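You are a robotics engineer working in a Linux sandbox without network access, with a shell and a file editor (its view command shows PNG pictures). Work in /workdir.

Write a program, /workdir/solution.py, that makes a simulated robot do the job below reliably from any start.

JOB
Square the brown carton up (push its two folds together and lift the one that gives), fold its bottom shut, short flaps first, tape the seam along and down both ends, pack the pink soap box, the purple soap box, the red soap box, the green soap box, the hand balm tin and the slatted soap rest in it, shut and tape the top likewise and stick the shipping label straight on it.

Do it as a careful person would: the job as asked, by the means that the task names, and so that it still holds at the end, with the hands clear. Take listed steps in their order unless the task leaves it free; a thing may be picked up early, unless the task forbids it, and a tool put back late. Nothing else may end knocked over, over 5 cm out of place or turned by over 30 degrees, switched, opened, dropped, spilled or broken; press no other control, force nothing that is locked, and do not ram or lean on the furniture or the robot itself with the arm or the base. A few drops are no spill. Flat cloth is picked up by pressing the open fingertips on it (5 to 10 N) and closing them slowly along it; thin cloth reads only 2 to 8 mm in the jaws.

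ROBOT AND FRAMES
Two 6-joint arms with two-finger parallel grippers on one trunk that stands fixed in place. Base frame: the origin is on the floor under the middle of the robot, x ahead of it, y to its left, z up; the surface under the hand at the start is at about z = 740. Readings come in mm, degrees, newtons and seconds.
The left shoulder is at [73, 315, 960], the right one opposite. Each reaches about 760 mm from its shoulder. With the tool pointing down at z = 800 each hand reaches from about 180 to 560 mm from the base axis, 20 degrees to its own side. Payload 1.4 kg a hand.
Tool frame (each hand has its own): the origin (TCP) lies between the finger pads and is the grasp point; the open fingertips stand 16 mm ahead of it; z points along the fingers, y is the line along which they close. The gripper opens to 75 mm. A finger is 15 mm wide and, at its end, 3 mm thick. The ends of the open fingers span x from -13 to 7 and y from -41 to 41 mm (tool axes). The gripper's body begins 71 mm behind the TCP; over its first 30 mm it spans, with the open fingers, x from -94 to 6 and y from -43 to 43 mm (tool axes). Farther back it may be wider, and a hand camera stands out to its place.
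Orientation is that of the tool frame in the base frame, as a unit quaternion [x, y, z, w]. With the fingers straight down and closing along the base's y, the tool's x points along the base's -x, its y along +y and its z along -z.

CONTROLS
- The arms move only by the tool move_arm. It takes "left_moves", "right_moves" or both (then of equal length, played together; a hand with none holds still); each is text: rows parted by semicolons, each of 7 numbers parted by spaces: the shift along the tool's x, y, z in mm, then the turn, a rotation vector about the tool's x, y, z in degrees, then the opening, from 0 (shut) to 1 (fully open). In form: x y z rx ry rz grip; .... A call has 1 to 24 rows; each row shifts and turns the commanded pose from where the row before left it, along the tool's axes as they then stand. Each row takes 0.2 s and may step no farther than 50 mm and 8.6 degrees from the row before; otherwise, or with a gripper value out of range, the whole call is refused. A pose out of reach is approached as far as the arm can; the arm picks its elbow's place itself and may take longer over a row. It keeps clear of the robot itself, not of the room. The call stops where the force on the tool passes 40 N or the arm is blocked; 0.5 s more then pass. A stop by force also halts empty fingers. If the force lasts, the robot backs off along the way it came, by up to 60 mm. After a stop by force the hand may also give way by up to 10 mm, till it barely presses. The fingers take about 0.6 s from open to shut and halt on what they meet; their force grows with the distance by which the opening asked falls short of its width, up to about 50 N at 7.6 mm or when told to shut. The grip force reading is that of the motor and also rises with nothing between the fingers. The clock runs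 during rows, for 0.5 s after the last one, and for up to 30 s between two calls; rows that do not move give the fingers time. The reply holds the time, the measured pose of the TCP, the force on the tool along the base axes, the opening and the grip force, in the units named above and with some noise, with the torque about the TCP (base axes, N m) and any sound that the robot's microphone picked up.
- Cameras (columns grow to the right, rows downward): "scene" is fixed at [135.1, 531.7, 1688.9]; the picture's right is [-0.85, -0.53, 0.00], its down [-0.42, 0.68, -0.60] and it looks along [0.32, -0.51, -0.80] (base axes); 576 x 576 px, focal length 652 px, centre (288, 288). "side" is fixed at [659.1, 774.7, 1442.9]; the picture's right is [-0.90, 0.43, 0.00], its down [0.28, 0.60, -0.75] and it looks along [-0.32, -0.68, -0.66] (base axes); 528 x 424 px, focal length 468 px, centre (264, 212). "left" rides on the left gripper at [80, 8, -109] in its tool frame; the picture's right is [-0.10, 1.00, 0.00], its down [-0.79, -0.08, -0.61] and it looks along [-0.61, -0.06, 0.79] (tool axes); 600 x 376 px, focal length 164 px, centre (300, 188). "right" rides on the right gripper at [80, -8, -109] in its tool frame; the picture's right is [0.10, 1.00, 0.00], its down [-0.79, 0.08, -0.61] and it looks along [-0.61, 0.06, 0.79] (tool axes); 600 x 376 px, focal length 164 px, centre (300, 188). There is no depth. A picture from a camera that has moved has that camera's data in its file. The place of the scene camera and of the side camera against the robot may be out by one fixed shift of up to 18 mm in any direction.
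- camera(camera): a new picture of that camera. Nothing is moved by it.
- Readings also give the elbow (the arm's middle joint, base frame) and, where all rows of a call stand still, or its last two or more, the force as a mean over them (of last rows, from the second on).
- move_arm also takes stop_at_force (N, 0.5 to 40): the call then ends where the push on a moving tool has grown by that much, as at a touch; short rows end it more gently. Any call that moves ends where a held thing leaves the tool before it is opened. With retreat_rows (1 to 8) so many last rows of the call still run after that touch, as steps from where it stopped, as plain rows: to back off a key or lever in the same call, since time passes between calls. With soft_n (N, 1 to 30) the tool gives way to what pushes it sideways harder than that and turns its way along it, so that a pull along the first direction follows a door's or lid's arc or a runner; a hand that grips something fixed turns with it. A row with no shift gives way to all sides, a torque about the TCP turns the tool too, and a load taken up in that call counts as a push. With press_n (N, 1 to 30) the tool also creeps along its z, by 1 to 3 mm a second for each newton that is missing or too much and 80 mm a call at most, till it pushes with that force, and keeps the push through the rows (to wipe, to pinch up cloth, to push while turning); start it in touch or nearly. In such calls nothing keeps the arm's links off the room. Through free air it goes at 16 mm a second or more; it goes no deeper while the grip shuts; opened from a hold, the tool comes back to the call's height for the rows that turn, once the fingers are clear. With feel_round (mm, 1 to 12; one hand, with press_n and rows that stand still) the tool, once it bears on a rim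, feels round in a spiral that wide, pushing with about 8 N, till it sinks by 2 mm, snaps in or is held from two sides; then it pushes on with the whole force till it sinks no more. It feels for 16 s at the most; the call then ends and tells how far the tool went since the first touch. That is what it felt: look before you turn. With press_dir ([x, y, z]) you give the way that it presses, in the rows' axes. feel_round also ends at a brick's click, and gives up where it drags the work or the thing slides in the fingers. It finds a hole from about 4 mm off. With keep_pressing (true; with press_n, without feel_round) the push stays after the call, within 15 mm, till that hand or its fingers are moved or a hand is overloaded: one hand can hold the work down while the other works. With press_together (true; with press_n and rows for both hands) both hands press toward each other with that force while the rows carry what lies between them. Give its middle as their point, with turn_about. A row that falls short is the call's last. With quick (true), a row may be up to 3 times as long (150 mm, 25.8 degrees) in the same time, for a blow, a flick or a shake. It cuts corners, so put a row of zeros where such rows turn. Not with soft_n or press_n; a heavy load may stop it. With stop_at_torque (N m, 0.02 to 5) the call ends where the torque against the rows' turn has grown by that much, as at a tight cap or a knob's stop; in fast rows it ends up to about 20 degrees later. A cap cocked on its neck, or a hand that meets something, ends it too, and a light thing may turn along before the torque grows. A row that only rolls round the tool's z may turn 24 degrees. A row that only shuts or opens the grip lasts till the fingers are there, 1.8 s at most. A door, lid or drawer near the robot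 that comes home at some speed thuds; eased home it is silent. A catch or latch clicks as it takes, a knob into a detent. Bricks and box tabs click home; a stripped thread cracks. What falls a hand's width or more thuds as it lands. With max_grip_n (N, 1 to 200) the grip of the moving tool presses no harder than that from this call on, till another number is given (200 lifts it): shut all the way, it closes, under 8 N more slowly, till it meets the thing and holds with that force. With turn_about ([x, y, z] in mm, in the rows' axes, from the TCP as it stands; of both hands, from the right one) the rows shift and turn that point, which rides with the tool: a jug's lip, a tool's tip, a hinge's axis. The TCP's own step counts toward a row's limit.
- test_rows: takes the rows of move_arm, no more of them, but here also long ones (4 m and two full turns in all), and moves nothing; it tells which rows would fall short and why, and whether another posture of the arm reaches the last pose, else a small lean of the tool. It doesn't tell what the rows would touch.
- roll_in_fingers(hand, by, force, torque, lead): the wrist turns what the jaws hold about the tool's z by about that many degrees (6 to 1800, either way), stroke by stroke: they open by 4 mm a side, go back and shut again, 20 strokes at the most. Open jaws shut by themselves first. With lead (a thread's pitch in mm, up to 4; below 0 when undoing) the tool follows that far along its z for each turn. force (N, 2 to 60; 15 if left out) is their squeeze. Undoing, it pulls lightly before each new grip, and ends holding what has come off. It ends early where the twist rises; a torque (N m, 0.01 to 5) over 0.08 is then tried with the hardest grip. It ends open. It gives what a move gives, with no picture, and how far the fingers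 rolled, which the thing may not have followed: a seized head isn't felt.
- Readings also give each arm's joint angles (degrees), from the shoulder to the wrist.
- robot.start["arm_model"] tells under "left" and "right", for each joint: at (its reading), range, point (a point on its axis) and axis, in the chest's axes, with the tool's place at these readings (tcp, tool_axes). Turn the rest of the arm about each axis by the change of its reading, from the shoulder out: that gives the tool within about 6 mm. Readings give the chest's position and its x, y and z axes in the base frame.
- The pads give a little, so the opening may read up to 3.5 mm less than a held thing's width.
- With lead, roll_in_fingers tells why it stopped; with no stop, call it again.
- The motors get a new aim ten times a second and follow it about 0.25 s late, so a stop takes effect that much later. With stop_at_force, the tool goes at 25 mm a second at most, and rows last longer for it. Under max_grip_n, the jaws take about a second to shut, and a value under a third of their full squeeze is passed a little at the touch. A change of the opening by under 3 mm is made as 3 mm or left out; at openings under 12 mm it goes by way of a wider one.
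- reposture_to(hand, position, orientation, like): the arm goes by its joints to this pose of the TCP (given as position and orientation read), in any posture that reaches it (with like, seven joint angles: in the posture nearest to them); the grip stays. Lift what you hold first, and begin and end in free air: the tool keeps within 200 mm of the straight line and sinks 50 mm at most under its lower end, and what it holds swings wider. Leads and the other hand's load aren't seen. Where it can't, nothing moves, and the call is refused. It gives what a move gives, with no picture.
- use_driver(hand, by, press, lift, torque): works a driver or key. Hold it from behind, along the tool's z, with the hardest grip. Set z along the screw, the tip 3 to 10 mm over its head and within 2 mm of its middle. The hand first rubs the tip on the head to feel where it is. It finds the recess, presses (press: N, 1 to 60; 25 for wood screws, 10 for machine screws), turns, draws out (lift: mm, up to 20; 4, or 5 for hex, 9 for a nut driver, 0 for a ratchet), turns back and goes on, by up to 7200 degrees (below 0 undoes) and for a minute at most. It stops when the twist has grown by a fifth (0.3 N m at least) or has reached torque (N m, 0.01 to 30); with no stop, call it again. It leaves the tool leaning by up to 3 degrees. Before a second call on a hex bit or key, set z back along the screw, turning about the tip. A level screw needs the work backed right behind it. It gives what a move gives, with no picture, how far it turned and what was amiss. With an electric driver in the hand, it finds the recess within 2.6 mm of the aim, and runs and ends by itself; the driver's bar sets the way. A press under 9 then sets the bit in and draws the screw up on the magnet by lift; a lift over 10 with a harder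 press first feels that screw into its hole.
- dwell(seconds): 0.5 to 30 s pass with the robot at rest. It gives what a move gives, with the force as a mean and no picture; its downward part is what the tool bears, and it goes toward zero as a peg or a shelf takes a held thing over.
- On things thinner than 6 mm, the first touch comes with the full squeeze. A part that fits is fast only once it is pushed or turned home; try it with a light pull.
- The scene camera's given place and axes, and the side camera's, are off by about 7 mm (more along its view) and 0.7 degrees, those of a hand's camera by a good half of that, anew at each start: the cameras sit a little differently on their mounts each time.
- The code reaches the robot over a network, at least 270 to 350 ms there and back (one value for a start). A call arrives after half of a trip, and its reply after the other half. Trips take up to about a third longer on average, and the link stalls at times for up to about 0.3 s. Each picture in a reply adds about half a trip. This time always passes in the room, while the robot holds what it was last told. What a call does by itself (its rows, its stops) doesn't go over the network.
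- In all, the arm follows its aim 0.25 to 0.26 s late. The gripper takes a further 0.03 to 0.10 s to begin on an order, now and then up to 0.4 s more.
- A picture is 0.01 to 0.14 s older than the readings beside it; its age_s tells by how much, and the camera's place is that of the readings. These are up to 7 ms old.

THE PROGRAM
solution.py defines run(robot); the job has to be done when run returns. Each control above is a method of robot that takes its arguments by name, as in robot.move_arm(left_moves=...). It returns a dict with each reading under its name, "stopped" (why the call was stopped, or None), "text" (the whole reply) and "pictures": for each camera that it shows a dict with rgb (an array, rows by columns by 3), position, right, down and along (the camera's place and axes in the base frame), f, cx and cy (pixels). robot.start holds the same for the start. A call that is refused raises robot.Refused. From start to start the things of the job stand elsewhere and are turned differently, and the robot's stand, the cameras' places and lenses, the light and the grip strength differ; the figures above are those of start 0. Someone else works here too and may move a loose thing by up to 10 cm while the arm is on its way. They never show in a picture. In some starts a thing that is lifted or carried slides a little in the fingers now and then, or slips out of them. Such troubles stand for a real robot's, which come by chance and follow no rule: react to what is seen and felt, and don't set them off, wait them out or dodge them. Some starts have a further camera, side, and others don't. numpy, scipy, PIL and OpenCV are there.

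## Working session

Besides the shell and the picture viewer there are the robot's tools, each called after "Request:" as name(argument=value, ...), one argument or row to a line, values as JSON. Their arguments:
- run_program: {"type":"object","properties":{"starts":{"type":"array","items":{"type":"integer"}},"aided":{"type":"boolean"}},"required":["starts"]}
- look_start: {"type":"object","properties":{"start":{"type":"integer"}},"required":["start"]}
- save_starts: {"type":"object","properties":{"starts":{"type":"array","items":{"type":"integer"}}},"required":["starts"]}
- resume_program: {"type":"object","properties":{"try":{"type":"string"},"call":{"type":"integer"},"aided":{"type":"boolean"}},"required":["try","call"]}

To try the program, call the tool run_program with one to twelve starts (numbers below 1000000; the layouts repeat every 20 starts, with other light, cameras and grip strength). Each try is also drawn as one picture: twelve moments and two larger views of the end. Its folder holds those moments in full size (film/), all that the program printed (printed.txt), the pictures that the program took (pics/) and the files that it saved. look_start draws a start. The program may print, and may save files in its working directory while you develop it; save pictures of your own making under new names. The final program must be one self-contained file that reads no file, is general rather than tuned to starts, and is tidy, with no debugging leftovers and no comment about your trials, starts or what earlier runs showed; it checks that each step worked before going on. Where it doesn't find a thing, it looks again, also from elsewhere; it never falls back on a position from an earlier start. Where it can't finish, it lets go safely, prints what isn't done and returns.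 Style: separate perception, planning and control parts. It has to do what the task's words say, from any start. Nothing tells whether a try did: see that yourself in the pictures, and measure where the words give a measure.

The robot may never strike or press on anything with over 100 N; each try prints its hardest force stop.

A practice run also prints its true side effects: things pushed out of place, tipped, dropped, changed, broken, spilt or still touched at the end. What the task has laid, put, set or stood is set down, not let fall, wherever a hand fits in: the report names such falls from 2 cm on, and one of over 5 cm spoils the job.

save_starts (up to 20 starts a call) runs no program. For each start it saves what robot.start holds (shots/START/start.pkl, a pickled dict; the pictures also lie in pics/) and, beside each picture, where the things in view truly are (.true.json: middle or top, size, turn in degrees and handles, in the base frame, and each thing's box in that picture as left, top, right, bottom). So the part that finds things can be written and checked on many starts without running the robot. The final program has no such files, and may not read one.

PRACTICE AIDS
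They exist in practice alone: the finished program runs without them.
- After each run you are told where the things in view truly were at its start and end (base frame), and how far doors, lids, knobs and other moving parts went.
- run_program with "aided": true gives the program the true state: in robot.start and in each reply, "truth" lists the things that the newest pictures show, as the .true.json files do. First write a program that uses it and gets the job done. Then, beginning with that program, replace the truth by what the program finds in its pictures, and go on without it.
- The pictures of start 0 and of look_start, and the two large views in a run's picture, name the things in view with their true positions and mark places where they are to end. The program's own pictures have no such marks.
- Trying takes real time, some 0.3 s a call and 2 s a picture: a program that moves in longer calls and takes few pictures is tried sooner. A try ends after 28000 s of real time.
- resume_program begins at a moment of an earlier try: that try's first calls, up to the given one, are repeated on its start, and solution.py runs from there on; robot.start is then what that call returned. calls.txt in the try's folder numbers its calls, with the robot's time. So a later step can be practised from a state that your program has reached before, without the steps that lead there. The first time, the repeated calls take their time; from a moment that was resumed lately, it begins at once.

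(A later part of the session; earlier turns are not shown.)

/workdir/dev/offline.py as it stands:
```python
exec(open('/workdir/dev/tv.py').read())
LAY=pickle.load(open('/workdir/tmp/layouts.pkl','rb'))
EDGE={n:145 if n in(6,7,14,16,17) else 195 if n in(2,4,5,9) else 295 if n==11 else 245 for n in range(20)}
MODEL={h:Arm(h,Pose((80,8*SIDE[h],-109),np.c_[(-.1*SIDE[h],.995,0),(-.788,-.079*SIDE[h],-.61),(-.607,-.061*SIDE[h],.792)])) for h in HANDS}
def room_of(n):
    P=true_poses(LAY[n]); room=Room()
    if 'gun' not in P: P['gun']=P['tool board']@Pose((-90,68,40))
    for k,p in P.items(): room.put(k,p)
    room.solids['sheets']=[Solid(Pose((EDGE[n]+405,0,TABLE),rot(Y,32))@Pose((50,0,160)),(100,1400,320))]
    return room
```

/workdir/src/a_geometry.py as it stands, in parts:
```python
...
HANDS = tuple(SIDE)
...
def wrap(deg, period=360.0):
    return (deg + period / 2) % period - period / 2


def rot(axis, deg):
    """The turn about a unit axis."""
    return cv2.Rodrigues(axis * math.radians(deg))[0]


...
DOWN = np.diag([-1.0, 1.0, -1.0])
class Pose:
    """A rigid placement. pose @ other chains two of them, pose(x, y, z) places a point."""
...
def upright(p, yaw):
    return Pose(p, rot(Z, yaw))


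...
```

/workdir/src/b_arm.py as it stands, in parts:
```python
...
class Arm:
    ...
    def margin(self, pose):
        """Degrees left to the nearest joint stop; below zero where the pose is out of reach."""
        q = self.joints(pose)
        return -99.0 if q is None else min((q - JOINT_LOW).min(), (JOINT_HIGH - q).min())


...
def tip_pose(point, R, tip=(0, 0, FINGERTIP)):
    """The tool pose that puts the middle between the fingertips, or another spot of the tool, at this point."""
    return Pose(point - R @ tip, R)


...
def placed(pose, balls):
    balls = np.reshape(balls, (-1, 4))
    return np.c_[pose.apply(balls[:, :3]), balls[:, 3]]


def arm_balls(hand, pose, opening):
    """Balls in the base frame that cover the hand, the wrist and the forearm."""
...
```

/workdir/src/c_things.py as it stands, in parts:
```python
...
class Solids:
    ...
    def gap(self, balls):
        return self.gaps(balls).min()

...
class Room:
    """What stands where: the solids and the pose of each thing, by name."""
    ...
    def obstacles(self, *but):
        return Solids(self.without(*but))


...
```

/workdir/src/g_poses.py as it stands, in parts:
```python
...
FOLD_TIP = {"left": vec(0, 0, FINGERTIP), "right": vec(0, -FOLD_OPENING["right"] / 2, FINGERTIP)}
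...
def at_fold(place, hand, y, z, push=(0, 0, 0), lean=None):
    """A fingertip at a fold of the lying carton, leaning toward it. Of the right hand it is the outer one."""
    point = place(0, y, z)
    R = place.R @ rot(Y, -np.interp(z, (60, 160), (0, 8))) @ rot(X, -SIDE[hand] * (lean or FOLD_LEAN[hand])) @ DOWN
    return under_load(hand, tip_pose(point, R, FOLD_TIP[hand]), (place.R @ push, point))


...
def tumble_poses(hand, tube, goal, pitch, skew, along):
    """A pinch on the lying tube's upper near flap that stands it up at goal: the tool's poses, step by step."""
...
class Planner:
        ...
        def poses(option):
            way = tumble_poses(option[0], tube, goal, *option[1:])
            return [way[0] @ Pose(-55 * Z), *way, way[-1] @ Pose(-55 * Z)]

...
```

Request:
run_program(
  starts=[3,37,4,39],
  aided=true,
)

```text
start 3: the program ran to its end; ended at 254 s after 111 calls; force stops 0; side effects: none; picture: runs/064_start3/film.png
truly, at the start (base frame, mm): pink soap box middle [342.0, 325.0, 766.0], turned -79.0 degrees; brown carton inside top [344.0, 58.0, 823.0], turned -88.0 degrees; purple soap box middle [355.0, 236.0, 766.0], turned -81.0 degrees; red soap box middle [454.0, 340.0, 766.0], turned -83.0 degrees; green soap box middle [467.0, 251.0, 766.0], turned -85.0 degrees; hand balm tin middle [553.0, 356.0, 763.0], turned -82.0 degrees; slatted soap rest middle [581.0, 267.0, 760.0], turned 8.0 degrees; shipping label middle [521.0, -464.0, 826.0], turned -95.0 degrees; brown carton back bottom flap middle [302.0, -103.0, 751.0], turned to 0.0 degrees (shut 90.0, open 0.0); brown carton back wall middle [394.0, -100.0, 751.0], turned to 178.0 degrees (shut 90.0, open 0.0); brown carton front bottom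 flap middle [297.0, 57.0, 742.0], turned to 0.0 degrees (shut 90.0, open 0.0); brown carton left bottom flap middle [300.0, 87.0, 748.0], turned to 0.0 degrees (shut 90.0, open 0.0); brown carton right wall middle [395.0, -130.0, 745.0], turned to 2.0 degrees (shut 90.0, open 0.0); order board middle [460.0, 296.0, 745.0], turned -82.0 degrees; brown carton left wall middle [388.0, 90.0, 748.0], turned to 2.0 degrees (shut 90.0, open 0.0); brown carton back top flap middle [485.0, -97.0, 751.0], turned to 0.0 degrees (shut 90.0, open 0.0)
truly, at the end (base frame, mm): pink soap box middle [343.0, 327.0, 766.0], turned -79.0 degrees; brown carton inside top [351.0, 127.0, 854.0], turned -88.0 degrees; purple soap box middle [353.0, 242.0, 766.0], turned -81.0 degrees; red soap box middle [455.0, 341.0, 766.0], turned -84.0 degrees; green soap box middle [466.0, 252.0, 766.0], turned -85.0 degrees; hand balm tin middle [554.0, 357.0, 763.0], turned -83.0 degrees; slatted soap rest middle [581.0, 267.0, 760.0], turned 7.0 degrees; shipping label middle [521.0, -464.0, 826.0], turned -95.0 degrees; brown carton left bottom flap middle [306.0, 165.0, 785.0], turned to -0.3 degrees (shut 90.0, open 0.0); brown carton front bottom flap middle [303.0, 136.0, 774.0], turned to 0.6 degrees (shut 90.0, open 0.0); brown carton left wall middle [393.0, 168.0, 784.0], turned to 2.0 degrees (shut 90.0, open 0.0); brown carton back bottom flap middle [309.0, -24.0, 761.0], turned to 0.3 degrees (shut 90.0, open 0.0); brown carton back wall middle [400.0, -20.0, 761.0], turned to 178.0 degrees (shut 90.0, open 0.0); brown carton left top flap middle [481.0, 171.0, 783.0], turned to 0.5 degrees (shut 90.0, open 0.0); brown carton front top flap middle [486.0, 142.0, 772.0], turned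 to -0.1 degrees (shut 90.0, open 0.0); brown carton back top flap middle [491.0, -17.0, 761.0], turned to -0.8 degrees (shut 90.0, open 0.0)
truly, parts that move: brown carton back bottom flap turns from 90 (shut) to 0 (open) degrees: 0 at the start, 0 to 0.3 on the way, 0.3 at the end; brown carton back wall turns from 90 (shut) to 0 (open) degrees: 178 at the start, 177.9 to 178 on the way, 178 at the end; brown carton front bottom flap turns from 90 (shut) to 0 (open) degrees: 0 at the start, 0 to 0.6 on the way, 0.6 at the end; brown carton left bottom flap turns from 90 (shut) to 0 (open) degrees: 0 at the start, -0.3 to 0 on the way, -0.3 at the end; brown carton right wall turns from 90 (shut) to 0 (open) degrees: 2 at the start, 2 to 2.1 on the way, 2 at the end; brown carton left wall turns from 90 (shut) to 0 (open) degrees: 2 at the start, 2 to 2.1 on the way, 2 at the end; brown carton back top flap turns from 90 (shut) to 0 (open) degrees: 0 at the start, -0.8 to 0 on the way, -0.8 at the end; brown carton right top flap turns from 90 (shut) to 0 (open) degrees: -0 at the start, -0 to -0 on the way, 0 at the end

start 37: the program ran to its end; ended at 101 s after 40 calls; force stops 0; side effects: none; picture: runs/064_start37/film.png
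truly, at the start (base frame, mm): brown carton middle [288.0, 27.0, 742.0], turned -96.0 degrees; pink soap box middle [263.0, 332.0, 766.0], turned -85.0 degrees; brown carton inside top [244.0, 32.0, 823.0], turned -96.0 degrees; purple soap box middle [266.0, 242.0, 766.0], turned -87.0 degrees; red soap box middle [375.0, 336.0, 766.0], turned -89.0 degrees; green soap box middle [379.0, 246.0, 766.0], turned -91.0 degrees; hand balm tin middle [475.0, 343.0, 763.0], turned -88.0 degrees; slatted soap rest middle [495.0, 251.0, 760.0], turned 2.0 degrees; shipping label middle [399.0, -460.0, 826.0], turned -100.0 degrees; brown carton back wall middle [271.0, -132.0, 751.0], turned to 178.0 degrees (shut 90.0, open 0.0); order board middle [377.0, 291.0, 745.0], turned -88.0 degrees; brown carton left wall middle [291.0, 57.0, 748.0], turned to 2.0 degrees (shut 90.0, open 0.0); brown carton front bottom flap middle [197.0, 37.0, 742.0], turned to 0.0 degrees (shut 90.0, open 0.0); brown carton back bottom flap middle [180.0, -122.0, 751.0], turned to 0.0 degrees (shut 90.0, open 0.0); brown carton left bottom flap middle [204.0, 67.0, 748.0], turned to 0.0 degrees (shut 90.0, open 0.0); brown carton front top flap middle [379.0, 18.0, 742.0], turned to 0.0 degrees (shut 90.0, open 0.0)
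truly, at the end (base frame, mm): pink soap box middle [263.0, 332.0, 766.0], turned -85.0 degrees; brown carton inside top [244.0, 32.0, 823.0], turned -96.0 degrees; purple soap box middle [266.0, 242.0, 766.0], turned -87.0 degrees; red soap box middle [375.0, 336.0, 766.0], turned -89.0 degrees; green soap box middle [379.0, 246.0, 766.0], turned -91.0 degrees; hand balm tin middle [475.0, 343.0, 763.0], turned -88.0 degrees; slatted soap rest middle [495.0, 251.0, 760.0], turned 2.0 degrees; shipping label middle [399.0, -460.0, 826.0], turned -100.0 degrees; brown carton back wall middle [271.0, -132.0, 751.0], turned to 178.0 degrees (shut 90.0, open 0.0); brown carton back bottom flap middle [180.0, -122.0, 751.0], turned to 0.0 degrees (shut 90.0, open 0.0); brown carton back top flap middle [362.0, -141.0, 751.0], turned to 0.0 degrees (shut 90.0, open 0.0); brown carton front bottom flap middle [197.0, 37.0, 742.0], turned to 0.0 degrees (shut 90.0, open 0.0); brown carton front top flap middle [379.0, 18.0, 742.0], turned to 0.0 degrees (shut 90.0, open 0.0); red tape gun middle [386.0, -319.0, 780.0], turned -10.0 degrees; brown carton left wall middle [291.0, 57.0, 748.0], turned to 2.0 degrees (shut 90.0, open 0.0); brown carton left bottom flap middle [204.0, 67.0, 748.0], turned to 0.0 degrees (shut 90.0, open 0.0)
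truly, parts that move: brown carton back wall turns from 90 (shut) to 0 (open) degrees: 178 at the start, 178 to 178 on the way, 178 at the end; brown carton left wall turns from 90 (shut) to 0 (open) degrees: 2 at the start, 2 to 2 on the way, 2 at the end; brown carton front bottom flap turns from 90 (shut) to 0 (open) degrees: 0 at the start, 0 to 0 on the way, 0 at the end; brown carton back bottom flap turns from 90 (shut) to 0 (open) degrees: 0 at the start, 0 to 0 on the way, 0 at the end; brown carton left bottom flap turns from 90 (shut) to 0 (open) degrees: 0 at the start, 0 to 0 on the way, 0 at the end; brown carton front top flap turns from 90 (shut) to 0 (open) degrees: 0 at the start, 0 to 0 on the way, 0 at the end; brown carton back top flap turns from 90 (shut) to 0 (open) degrees: 0 at the start, 0 to 0 on the way, 0 at the end; brown carton right top flap turns from 90 (shut) to 0 (open) degrees: -0 at the start, -0 to -0 on the way, -0 at the end

start 4: the program ran to its end; ended at 142 s after 61 calls; force stops 0; side effects: pk gun is still touched; picture: runs/064_start4/film.png
truly, at the start (base frame, mm): brown carton middle [372.0, 150.0, 742.0], turned -90.0 degrees; pink soap box middle [503.0, 585.0, 766.0], turned -159.0 degrees; brown carton inside top [327.0, 150.0, 823.0], turned -90.0 degrees; purple soap box middle [418.0, 558.0, 766.0], turned -161.0 degrees; red soap box middle [538.0, 478.0, 766.0], turned -163.0 degrees; green soap box middle [452.0, 450.0, 766.0], turned -165.0 degrees; hand balm tin middle [570.0, 383.0, 763.0], turned -162.0 degrees; slatted soap rest middle [488.0, 340.0, 760.0], turned -72.0 degrees; shipping label middle [450.0, -354.0, 826.0], turned -90.0 degrees; brown carton back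 bottom flap middle [281.0, -10.0, 751.0], turned to 0.0 degrees (shut 90.0, open 0.0); brown carton back wall middle [372.0, -10.0, 751.0], turned to 178.0 degrees (shut 90.0, open 0.0); brown carton front bottom flap middle [281.0, 150.0, 742.0], turned to 0.0 degrees (shut 90.0, open 0.0); brown carton left bottom flap middle [285.0, 180.0, 748.0], turned to 0.0 degrees (shut 90.0, open 0.0); brown carton left wall middle [372.0, 180.0, 748.0], turned to 2.0 degrees (shut 90.0, open 0.0); brown carton back top flap middle [463.0, -10.0, 751.0], turned to 0.0 degrees (shut 90.0, open 0.0); brown carton front top flap middle [463.0, 150.0, 742.0], turned to 0.0 degrees (shut 90.0, open 0.0)
truly, at the end (base frame, mm): brown carton middle [373.0, 177.0, 742.0], turned -94.0 degrees; pink soap box middle [503.0, 585.0, 766.0], turned -159.0 degrees; brown carton inside top [329.0, 180.0, 823.0], turned -94.0 degrees; purple soap box middle [418.0, 558.0, 766.0], turned -161.0 degrees; red soap box middle [538.0, 478.0, 766.0], turned -163.0 degrees; green soap box middle [452.0, 450.0, 766.0], turned -165.0 degrees; hand balm tin middle [570.0, 383.0, 763.0], turned -162.0 degrees; slatted soap rest middle [488.0, 340.0, 760.0], turned -72.0 degrees; shipping label middle [450.0, -354.0, 826.0], turned -90.0 degrees; brown carton right wall middle [361.0, -13.0, 745.0], turned to 2.0 degrees (shut 90.0, open 0.0); brown carton left wall middle [375.0, 207.0, 748.0], turned to 2.0 degrees (shut 90.0, open 0.0); brown carton back wall middle [363.0, 17.0, 751.0], turned to 178.0 degrees (shut 90.0, open 0.0); brown carton right bottom flap middle [274.0, -7.0, 745.0], turned to 0.0 degrees (shut 90.0, open 0.0); brown carton right top flap middle [448.0, -18.0, 745.0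], turned to 0.0 degrees (shut 90.0, open 0.0); brown carton left top flap middle [462.0, 201.0, 748.0], turned to 0.0 degrees (shut 90.0, open 0.0); brown carton left bottom flap middle [288.0, 213.0, 748.0], turned to 0.0 degrees (shut 90.0, open 0.0)
truly, parts that move: brown carton back bottom flap turns from 90 (shut) to 0 (open) degrees: 0 at the start, 0 to 0 on the way, 0 at the end; brown carton back wall turns from 90 (shut) to 0 (open) degrees: 178 at the start, 178 to 178 on the way, 178 at the end; brown carton front bottom flap turns from 90 (shut) to 0 (open) degrees: 0 at the start, 0 to 0 on the way, 0 at the end; brown carton left bottom flap turns from 90 (shut) to 0 (open) degrees: 0 at the start, 0 to 0 on the way, 0 at the end; brown carton left wall turns from 90 (shut) to 0 (open) degrees: 2 at the start, 2 to 2 on the way, 2 at the end; brown carton back top flap turns from 90 (shut) to 0 (open) degrees: 0 at the start, 0 to 0 on the way, 0 at the end; brown carton front top flap turns from 90 (shut) to 0 (open) degrees: 0 at the start, 0 to 0 on the way, -0 at the end; brown carton right bottom flap turns from 90 (shut) to 0 (open) degrees: -0 at the start, -0 to -0 on the way, 0 at the end

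start 39: the program ran to its end; ended at 188 s after 77 calls; force stops 0; side effects: pk gun is still touched; picture: runs/064_start39/film.png
truly, at the start (base frame, mm): brown carton middle [389.0, 21.0, 742.0], turned -82.0 degrees; pink soap box middle [371.0, 317.0, 766.0], turned -79.0 degrees; brown carton inside top [345.0, 14.0, 823.0], turned -82.0 degrees; purple soap box middle [383.0, 228.0, 766.0], turned -81.0 degrees; red soap box middle [483.0, 332.0, 766.0], turned -83.0 degrees; green soap box middle [495.0, 243.0, 766.0], turned -85.0 degrees; hand balm tin middle [582.0, 347.0, 763.0], turned -82.0 degrees; slatted soap rest middle [610.0, 258.0, 760.0], turned 8.0 degrees; shipping label middle [496.0, -463.0, 826.0], turned -95.0 degrees; brown carton front bottom flap middle [299.0, 8.0, 742.0], turned to 0.0 degrees (shut 90.0, open 0.0); brown carton left bottom flap middle [298.0, 38.0, 748.0], turned to 0.0 degrees (shut 90.0, open 0.0); brown carton back bottom flap middle [321.0, -151.0, 751.0], turned to 0.0 degrees (shut 90.0, open 0.0); brown carton left wall middle [385.0, 51.0, 748.0], turned to 2.0 degrees (shut 90.0, open 0.0); brown carton back wall middle [412.0, -137.0, 751.0], turned to 178.0 degrees (shut 90.0, open 0.0); brown carton left top flap middle [471.0, 63.0, 748.0], turned to 0.0 degrees (shut 90.0, open 0.0); brown carton front top flap middle [479.0, 34.0, 742.0], turned to 0.0 degrees (shut 90.0, open 0.0)
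truly, at the end (base frame, mm): brown carton middle [388.0, 27.0, 742.0], turned -88.0 degrees; pink soap box middle [371.0, 317.0, 766.0], turned -79.0 degrees; brown carton inside top [343.0, 26.0, 823.0], turned -88.0 degrees; purple soap box middle [383.0, 228.0, 766.0], turned -81.0 degrees; red soap box middle [483.0, 332.0, 766.0], turned -83.0 degrees; green soap box middle [495.0, 243.0, 766.0], turned -85.0 degrees; hand balm tin middle [582.0, 347.0, 763.0], turned -82.0 degrees; slatted soap rest middle [610.0, 258.0, 760.0], turned 8.0 degrees; shipping label middle [496.0, -463.0, 826.0], turned -95.0 degrees; brown carton right wall middle [394.0, -163.0, 745.0], turned to 2.0 degrees (shut 90.0, open 0.0); brown carton left wall middle [387.0, 57.0, 748.0], turned to 2.0 degrees (shut 90.0, open 0.0); brown carton back wall middle [393.0, -133.0, 751.0], turned to 178.0 degrees (shut 90.0, open 0.0); brown carton right bottom flap middle [306.0, -166.0, 745.0], turned to 0.0 degrees (shut 90.0, open 0.0); brown carton right top flap middle [481.0, -160.0, 745.0], turned to 0.0 degrees (shut 90.0, open 0.0); brown carton left bottom flap middle [299.0, 54.0, 748.0], turned to 0.0 degrees (shut 90.0, open 0.0); red tape gun middle [470.0, -323.0, 780.0], turned -5.0 degrees
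truly, parts that move: brown carton front bottom flap turns from 90 (shut) to 0 (open) degrees: 0 at the start, 0 to 0 on the way, 0 at the end; brown carton left bottom flap turns from 90 (shut) to 0 (open) degrees: 0 at the start, 0 to 0 on the way, 0 at the end; brown carton back bottom flap turns from 90 (shut) to 0 (open) degrees: 0 at the start, 0 to 0 on the way, 0 at the end; brown carton left wall turns from 90 (shut) to 0 (open) degrees: 2 at the start, 2 to 2 on the way, 2 at the end; brown carton back wall turns from 90 (shut) to 0 (open) degrees: 178 at the start, 178 to 178 on the way, 178 at the end; brown carton left top flap turns from 90 (shut) to 0 (open) degrees: 0 at the start, 0 to 0 on the way, 0 at the end; brown carton front top flap turns from 90 (shut) to 0 (open) degrees: 0 at the start, 0 to 0 on the way, -0 at the end; brown carton back top flap turns from 90 (shut) to 0 (open) degrees: 0 at the start, 0 to 0 on the way, 0 at the end
```

```bash
cd /workdir; ./lg 64 | cut -c1-170
```

```text
#### 064_start3
== 0 survey [0] t=0.0 real 0
 sure [9.4 6.3 6.6 7.6 5.2]
 gun (398,-333,-4.6) err [-4.5 -1.2 0.4] feeder (519,-464,-5.8) err [-2.4 -0.4 -0.8] carton (385,60,1.7) err [-2.5 0.3 -0.3]
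== 1 square_up [36] t=94.9 real 85
 squaring place (410,35,-6.0)
 lying (387,55,1.4) shear 4 sure 0.99
 [43] TRUE shear 2.0
 squaring place (410,35,-6.0)
 lying (387,50,1.1) shear 4 sure 0.98
 [51] TRUE shear 2.0
 squaring place (410,35,-6.0)
 lying (387,49,1.0) shear 4 sure 0.99
 [59] TRUE shear 2.0
 squaring place (410,34,-6.0)
 lying (388,48,0.7) shear 4 sure 0.97
 [67] TRUE shear 2.0
 lying (388,47,0.6) shear 7 sure 0.95
 [71] TRUE front [390.0, 47.0, 742.0] 1.0 shear 2.0
 level left [-1.7 120 -2.4]
 level right [0.4 -283.9 -1.3]
 push 0 y -271 z 4 [-0.2 111.4 -0.1] [-1.3 -269.2 3.5]
 push 10 y -271 z 4 [-0.4 106.3 1.1] [-0 -263.9 3.8]
 push 20 y -271 z 4 [-0.3 103.2 1.3] [1.5 -260.9 4.2]
 push 28.0 y -271 z 4 [-0.2 101.1 2.3] [1.9 -258.1 4.6]
 push 28.0 y -271 z 19 [-0.2 101 2.2] [1.5 -258.5 19.1]
 push 28.0 y -271 z 34 [-0.3 100.9 2.1] [1.9 -257.5 35.6]
 [84] TRUE lifted front [392.0, 46.0, 751.0] 1.0 shear 2.0
 push 10 y -257 z 55 [-0.5 107.6 0.3] [0.6 -258.7 53.1]
 push 5 y -246 z 78 [-0.5 111.2 0.1] [0.1 -253.4 75.9]
 push 3 y -220 z 108 [-0.2 116.3 -2 ] [-0.8 -239.6 105.8]
 push 3 y -187 z 131 [-0.4 117.1 -1.9] [-3 -228.7 128 ]
 push 2 y -187 z 129 [-1.3 130.3 -0.7] [-3.2 -217.6 126.4]
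 push 2 y -187 z 140 [-2.3 127 -2.2] [-3.3 -215.1 137 ]
 push 2 y -185 z 148 [-3.4 119.6 -3.1] [-5.2 -217.3 143.8]
 push 2 y -151 z 150 [-3.4 119.4 -3.1] [-5.5 -213.6 146.4]
 [93] TRUE up front [388.0, 71.0, 784.0] 0.0 shear 2.1
 [97] TRUE over front [394.0, 139.0, 773.0] 2.0 shear 2.0
 lying (401,-18,0.5) shear 94 sure 0.22
 [102] TRUE shear 2.0
 lying (264,141,-1.2) shear 89 sure 0.22
 [102] TRUE shear 2.0
 lying (274,137,0.0) shear 88 sure 0.30
 [106] TRUE shear 2.0
 lying (274,4,0.1) shear 91 sure 0.22
 [106] TRUE shear 2.0
 lying (404,-20,-1.5) shear 92 sure 0.24
 [110] TRUE shear 2.0
 lying (405,16,-0.9) shear 94 sure 0.32
 [110] TRUE shear 2.0
!! [110] Trouble("the carton can't be found") ['square_up:1415', 'look_at_lying:1335', 'look_for:1270']
 [111] TRUE fail shear 2.0
#### 064_start37
== 0 survey [0] t=0.0 real 0
 sure [9.1 7.2 7.7 6.1 6.3]
 gun (288,-321,-8.9) err [-3.3 -0.7 1.1] feeder (397,-461,-10.2) err [-2.4 -1 -0.2] carton (286,27,-6.2) err [-1.5 0.3 -0.2]
== 1 square_up [36] t=93.4 real 86
 squaring place (425,57,6.0)
 TEXT[39] ["right hand out of reach, approached as far as the arm can: row 5 (row 5: the arm would meet the robot's body; short by 10.0 mm and 1.0 degrees)"]
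!! [39] Trouble('a move ended early (out of reach)') ['square_up:1361', 'slide_flat_carton:1349', 'go:1187', 'move:1183']
 [40] TRUE fail shear 2.0
#### 064_start39
== 0 survey [0] t=0.0 real 0
 sure [9.4 6.8 6.5 7.4 7.2]
 gun (371,-334,-3.9) err [-5.1 -0.6 1.1] feeder (492,-463,-5.3) err [-4 -0.5 -0.3] carton (385,21,8.0) err [-3.6 -0.3 0 ]
== 1 square_up [36] t=94.5 real 85
 squaring place (395,26,-6.0)
 lying (385,24,5.7) shear 4 sure 0.98
 [43] TRUE front [388.0, 23.0, 742.0] 6.0 shear 2.0
 squaring place (395,29,-6.0)
 lying (384,27,4.5) shear 4 sure 0.97
 [51] TRUE front [387.0, 27.0, 742.0] 4.0 shear 2.0
 squaring place (395,27,-6.0)
 lying (384,26,2.6) shear 4 sure 0.98
 [59] TRUE front [387.0, 27.0, 742.0] 3.0 shear 2.0
 squaring place (395,26,-6.0)
 lying (385,28,1.7) shear 4 sure 0.97
 [67] TRUE front [388.0, 27.0, 742.0] 2.0 shear 2.0
 lying (384,27,1.6) shear 7 sure 0.93
 [71] TRUE front [388.0, 27.0, 742.0] 2.0 shear 2.0
 level left [0.5 120.9 -2.9]
 level right [0.4 -284 13.8]
!! [76] Trouble("a fingertip doesn't get down to the table") ['square_up:1393', 'table_level:1379']
 [77] TRUE fail front [388.0, 27.0, 742.0] 2.0 shear 2.0
#### 064_start4
== 0 survey [0] t=0.0 real 0
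 sure [9.5 6.4 6.4 5.6 6 ]
 gun (317,-235,0.0) err [-4 -1.1 0 ] feeder (449,-354,-0.2) err [-1.3 -0.3 -0.2] carton (369,150,-0.1) err [-2.9 -0.4 -0.1]
== 1 square_up [36] t=94.9 real 84
 squaring place (380,185,0.0)
 lying (371,166,0.2) shear 4 sure 0.95
 [43] TRUE front [374.0, 166.0, 742.0] 0.0 shear 2.0
 squaring place (365,186,-6.0)
 lying (369,177,-3.9) shear 4 sure 0.93
 [51] TRUE front [373.0, 177.0, 742.0] -4.0 shear 2.0
 squaring place (369,177,-3.9)
 lying (370,176,-3.9) shear 6 sure 0.98
 [55] TRUE front [373.0, 177.0, 742.0] -4.0 shear 2.0
 level left [-1.2 120.9 -3.3]
 level right [2.2 -280.8 4.9]
!! [60] Trouble("a fingertip doesn't get down to the table") ['square_up:1393', 'table_level:1379']
 [61] TRUE fail front [373.0, 177.0, 742.0] -4.0 shear 2.0
```

```bash
cd /workdir; cat > tmp/r2.py <<'EOF'
exec(open('/workdir/dev/offline.py').read())
for n in range(20):
    r=room_of(n); O=r.obstacles('table','carton','robot'); C=r.poses['carton']; C=upright(C.p,wrap(C.yaw,180)); s=f"{n} x{C.p[0]:.0f}"
    for y in (110,-270): s+=' '+str([round(O.gap(placed(C,[(x+d,y,5,0) for d in (-10,10)]))) for x in (-35,0,35)])
    O=r.obstacles('table','carton','goods board','tool board')
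    for t in (0,10,20):
        R=C.R@rot(X,18)@rot(Y,t)@DOWN; P=tip_pose(C(0,-281,0),R,FOLD_TIP['right']); s+=f" t{t}:{O.gap(arm_balls('right',P,50)):.0f}/{MODEL['right'].margin(P):.0f}"
    P=at_fold(C,'left',118,0); s+=f" L {O.gap(arm_balls('left',P,0)):.0f}"
    print(s)
r=Room(); O=r.obstacles('table'); A=upright((345,0,740),-20)
for x in (290,315):
  for y in (-100,-50,0,50):
    o=[]
    for h,p,g,al in itertools.product(HANDS,(18,24,30),(20,30,40,50,60),(-60,-30,0,30,60)):
        P=tumble_poses(h,upright((x,y,740),0),A,p,g,al)[0]; W=[P,P@Pose(-45*Z)]
        m=min(MODEL[h].margin(P) for P in W); gp=min(O.gap(arm_balls(h,P,40)) for P in W); o.append((round(min(m/12,gp/20),2),h,p,g,al,round(m),round(gp)))
    print(x,y,max(o),max(q for q in o if q[2]==24))
EOF
python3 tmp/r2.py
```

```text
0 x391 [35, 41, 48] [30, 31, 34] t0:22/57 t10:15/46 t20:-2/31 L 5
1 x395 [49, 46, 44] [44, 44, 33] t0:-6/48 t10:-20/32 t20:-24/15 L -2
2 x372 [66, 48, 30] [45, 40, 37] t0:-16/56 t10:-18/41 t20:-19/25 L -4
3 x388 [25, 29, 32] [49, 54, 58] t0:0/52 t10:-7/36 t20:-7/19 L -9
4 x372 [120, 86, 53] [47, 34, 27] t0:-14/59 t10:-24/43 t20:-28/27 L 25
5 x372 [33, 27, 29] [43, 49, 43] t0:-5/58 t10:-14/42 t20:-11/26 L -9
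6 x316 [74, 63, 52] [75, 66, 57] t0:-4/53 t10:-2/47 t20:-6/32 L 9
7 x293 [59, 68, 78] [75, 64, 46] t0:1/31 t10:-14/42 t20:-25/46 L 18
8 x394 [96, 97, 98] [44, 38, 18] t0:-7/46 t10:-20/31 t20:-36/15 L 25
9 x363 [44, 46, 48] [52, 44, 27] t0:-8/56 t10:-20/41 t20:-28/26 L 2
10 x406 [53, 55, 57] [36, 36, 37] t0:-0/50 t10:-15/33 t20:-25/17 L 11
11 x448 [40, 44, 47] [118, 107, 96] t0:39/60 t10:23/45 t20:9/29 L -1
12 x400 [50, 40, 30] [58, 45, 45] t0:-9/48 t10:-11/32 t20:-12/14 L -3
13 x399 [22, 30, 39] [106, 82, 68] t0:4/58 t10:4/43 t20:-1/27 L -2
14 x303 [18, 21, 24] [43, 48, 53] t0:-5/40 t10:-11/51 t20:-11/39 L 9
15 x405 [90, 56, 24] [40, 47, 52] t0:-5/50 t10:-4/34 t20:-9/17 L 10
16 x315 [79, 72, 65] [46, 49, 34] t0:-5/43 t10:-18/51 t20:-21/38 L 14
17 x288 [61, 65, 70] [6, 3, 5] t0:-4/32 t10:-3/42 t20:-2/45 L 15
18 x391 [134, 129, 125] [56, 36, 27] t0:-13/50 t10:-23/35 t20:-29/19 L 42
19 x389 [56, 56, 56] [12, 20, 14] t0:-13/43 t10:-22/26 t20:-30/8 L 8
290 -100 (np.float64(-0.16), 'right', 30, 40, 60, 7, -3) (np.float64(-0.38), 'right', 24, 30, 60, 15, -8)
290 -50 (np.float64(-0.16), 'right', 30, 40, 30, 11, -3) (np.float64(-0.38), 'right', 24, 30, 0, 13, -8)
290 0 (np.float64(-0.16), 'right', 30, 40, -30, 9, -3) (np.float64(-0.38), 'right', 24, 30, -60, 11, -8)
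290 50 (np.float64(-0.16), 'right', 30, 40, -60, 12, -3) (np.float64(-0.38), 'left', 24, 30, 60, 3, -8)
315 -100 (np.float64(0.36), 'right', 30, 30, 60, 16, 7) (np.float64(0.01), 'right', 24, 30, 60, 13, 0)
315 -50 (np.float64(0.36), 'right', 30, 30, 0, 14, 7) (np.float64(0.01), 'right', 24, 30, 0, 11, 0)
315 0 (np.float64(0.36), 'right', 30, 30, -60, 12, 7) (np.float64(0.01), 'right', 24, 30, -30, 15, 0)
315 50 (np.float64(0.36), 'left', 30, 30, 30, 8, 7) (np.float64(0.01), 'left', 24, 30, 30, 5, 0)
```

```bash
cd /workdir && ls && wc -l src/* && cat mk
```

```text
__pycache__
base.py
dev
dry.py
exp.py
exp0.py
kin.py
lg
lib1.py
mk
old
pics
runs
sh
shots
solution.py
src
start0
tmp
tools.py
  104 src/a_geometry.py
  156 src/b_arm.py
  164 src/c_things.py
  268 src/d_vision.py
  123 src/e_find.py
   52 src/f_plan.py
  251 src/g_poses.py
  102 src/h_arms.py
   90 src/i_cell.py
  213 src/j_steps.py
   97 src/y_dev.py
 1620 total
#!/bin/bash
# ./mk [python line]: dev build;  ./mk final: the program alone
cd /workdir
if [ "$1" = final ]; then cat src/[a-x]_*.py | grep -v '#DEV' > solution.py; else (cat src/[a-x]_*.py src/y_dev.py; echo "$1") > solution.py; fi
python3 -m py_compile solution.py
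```

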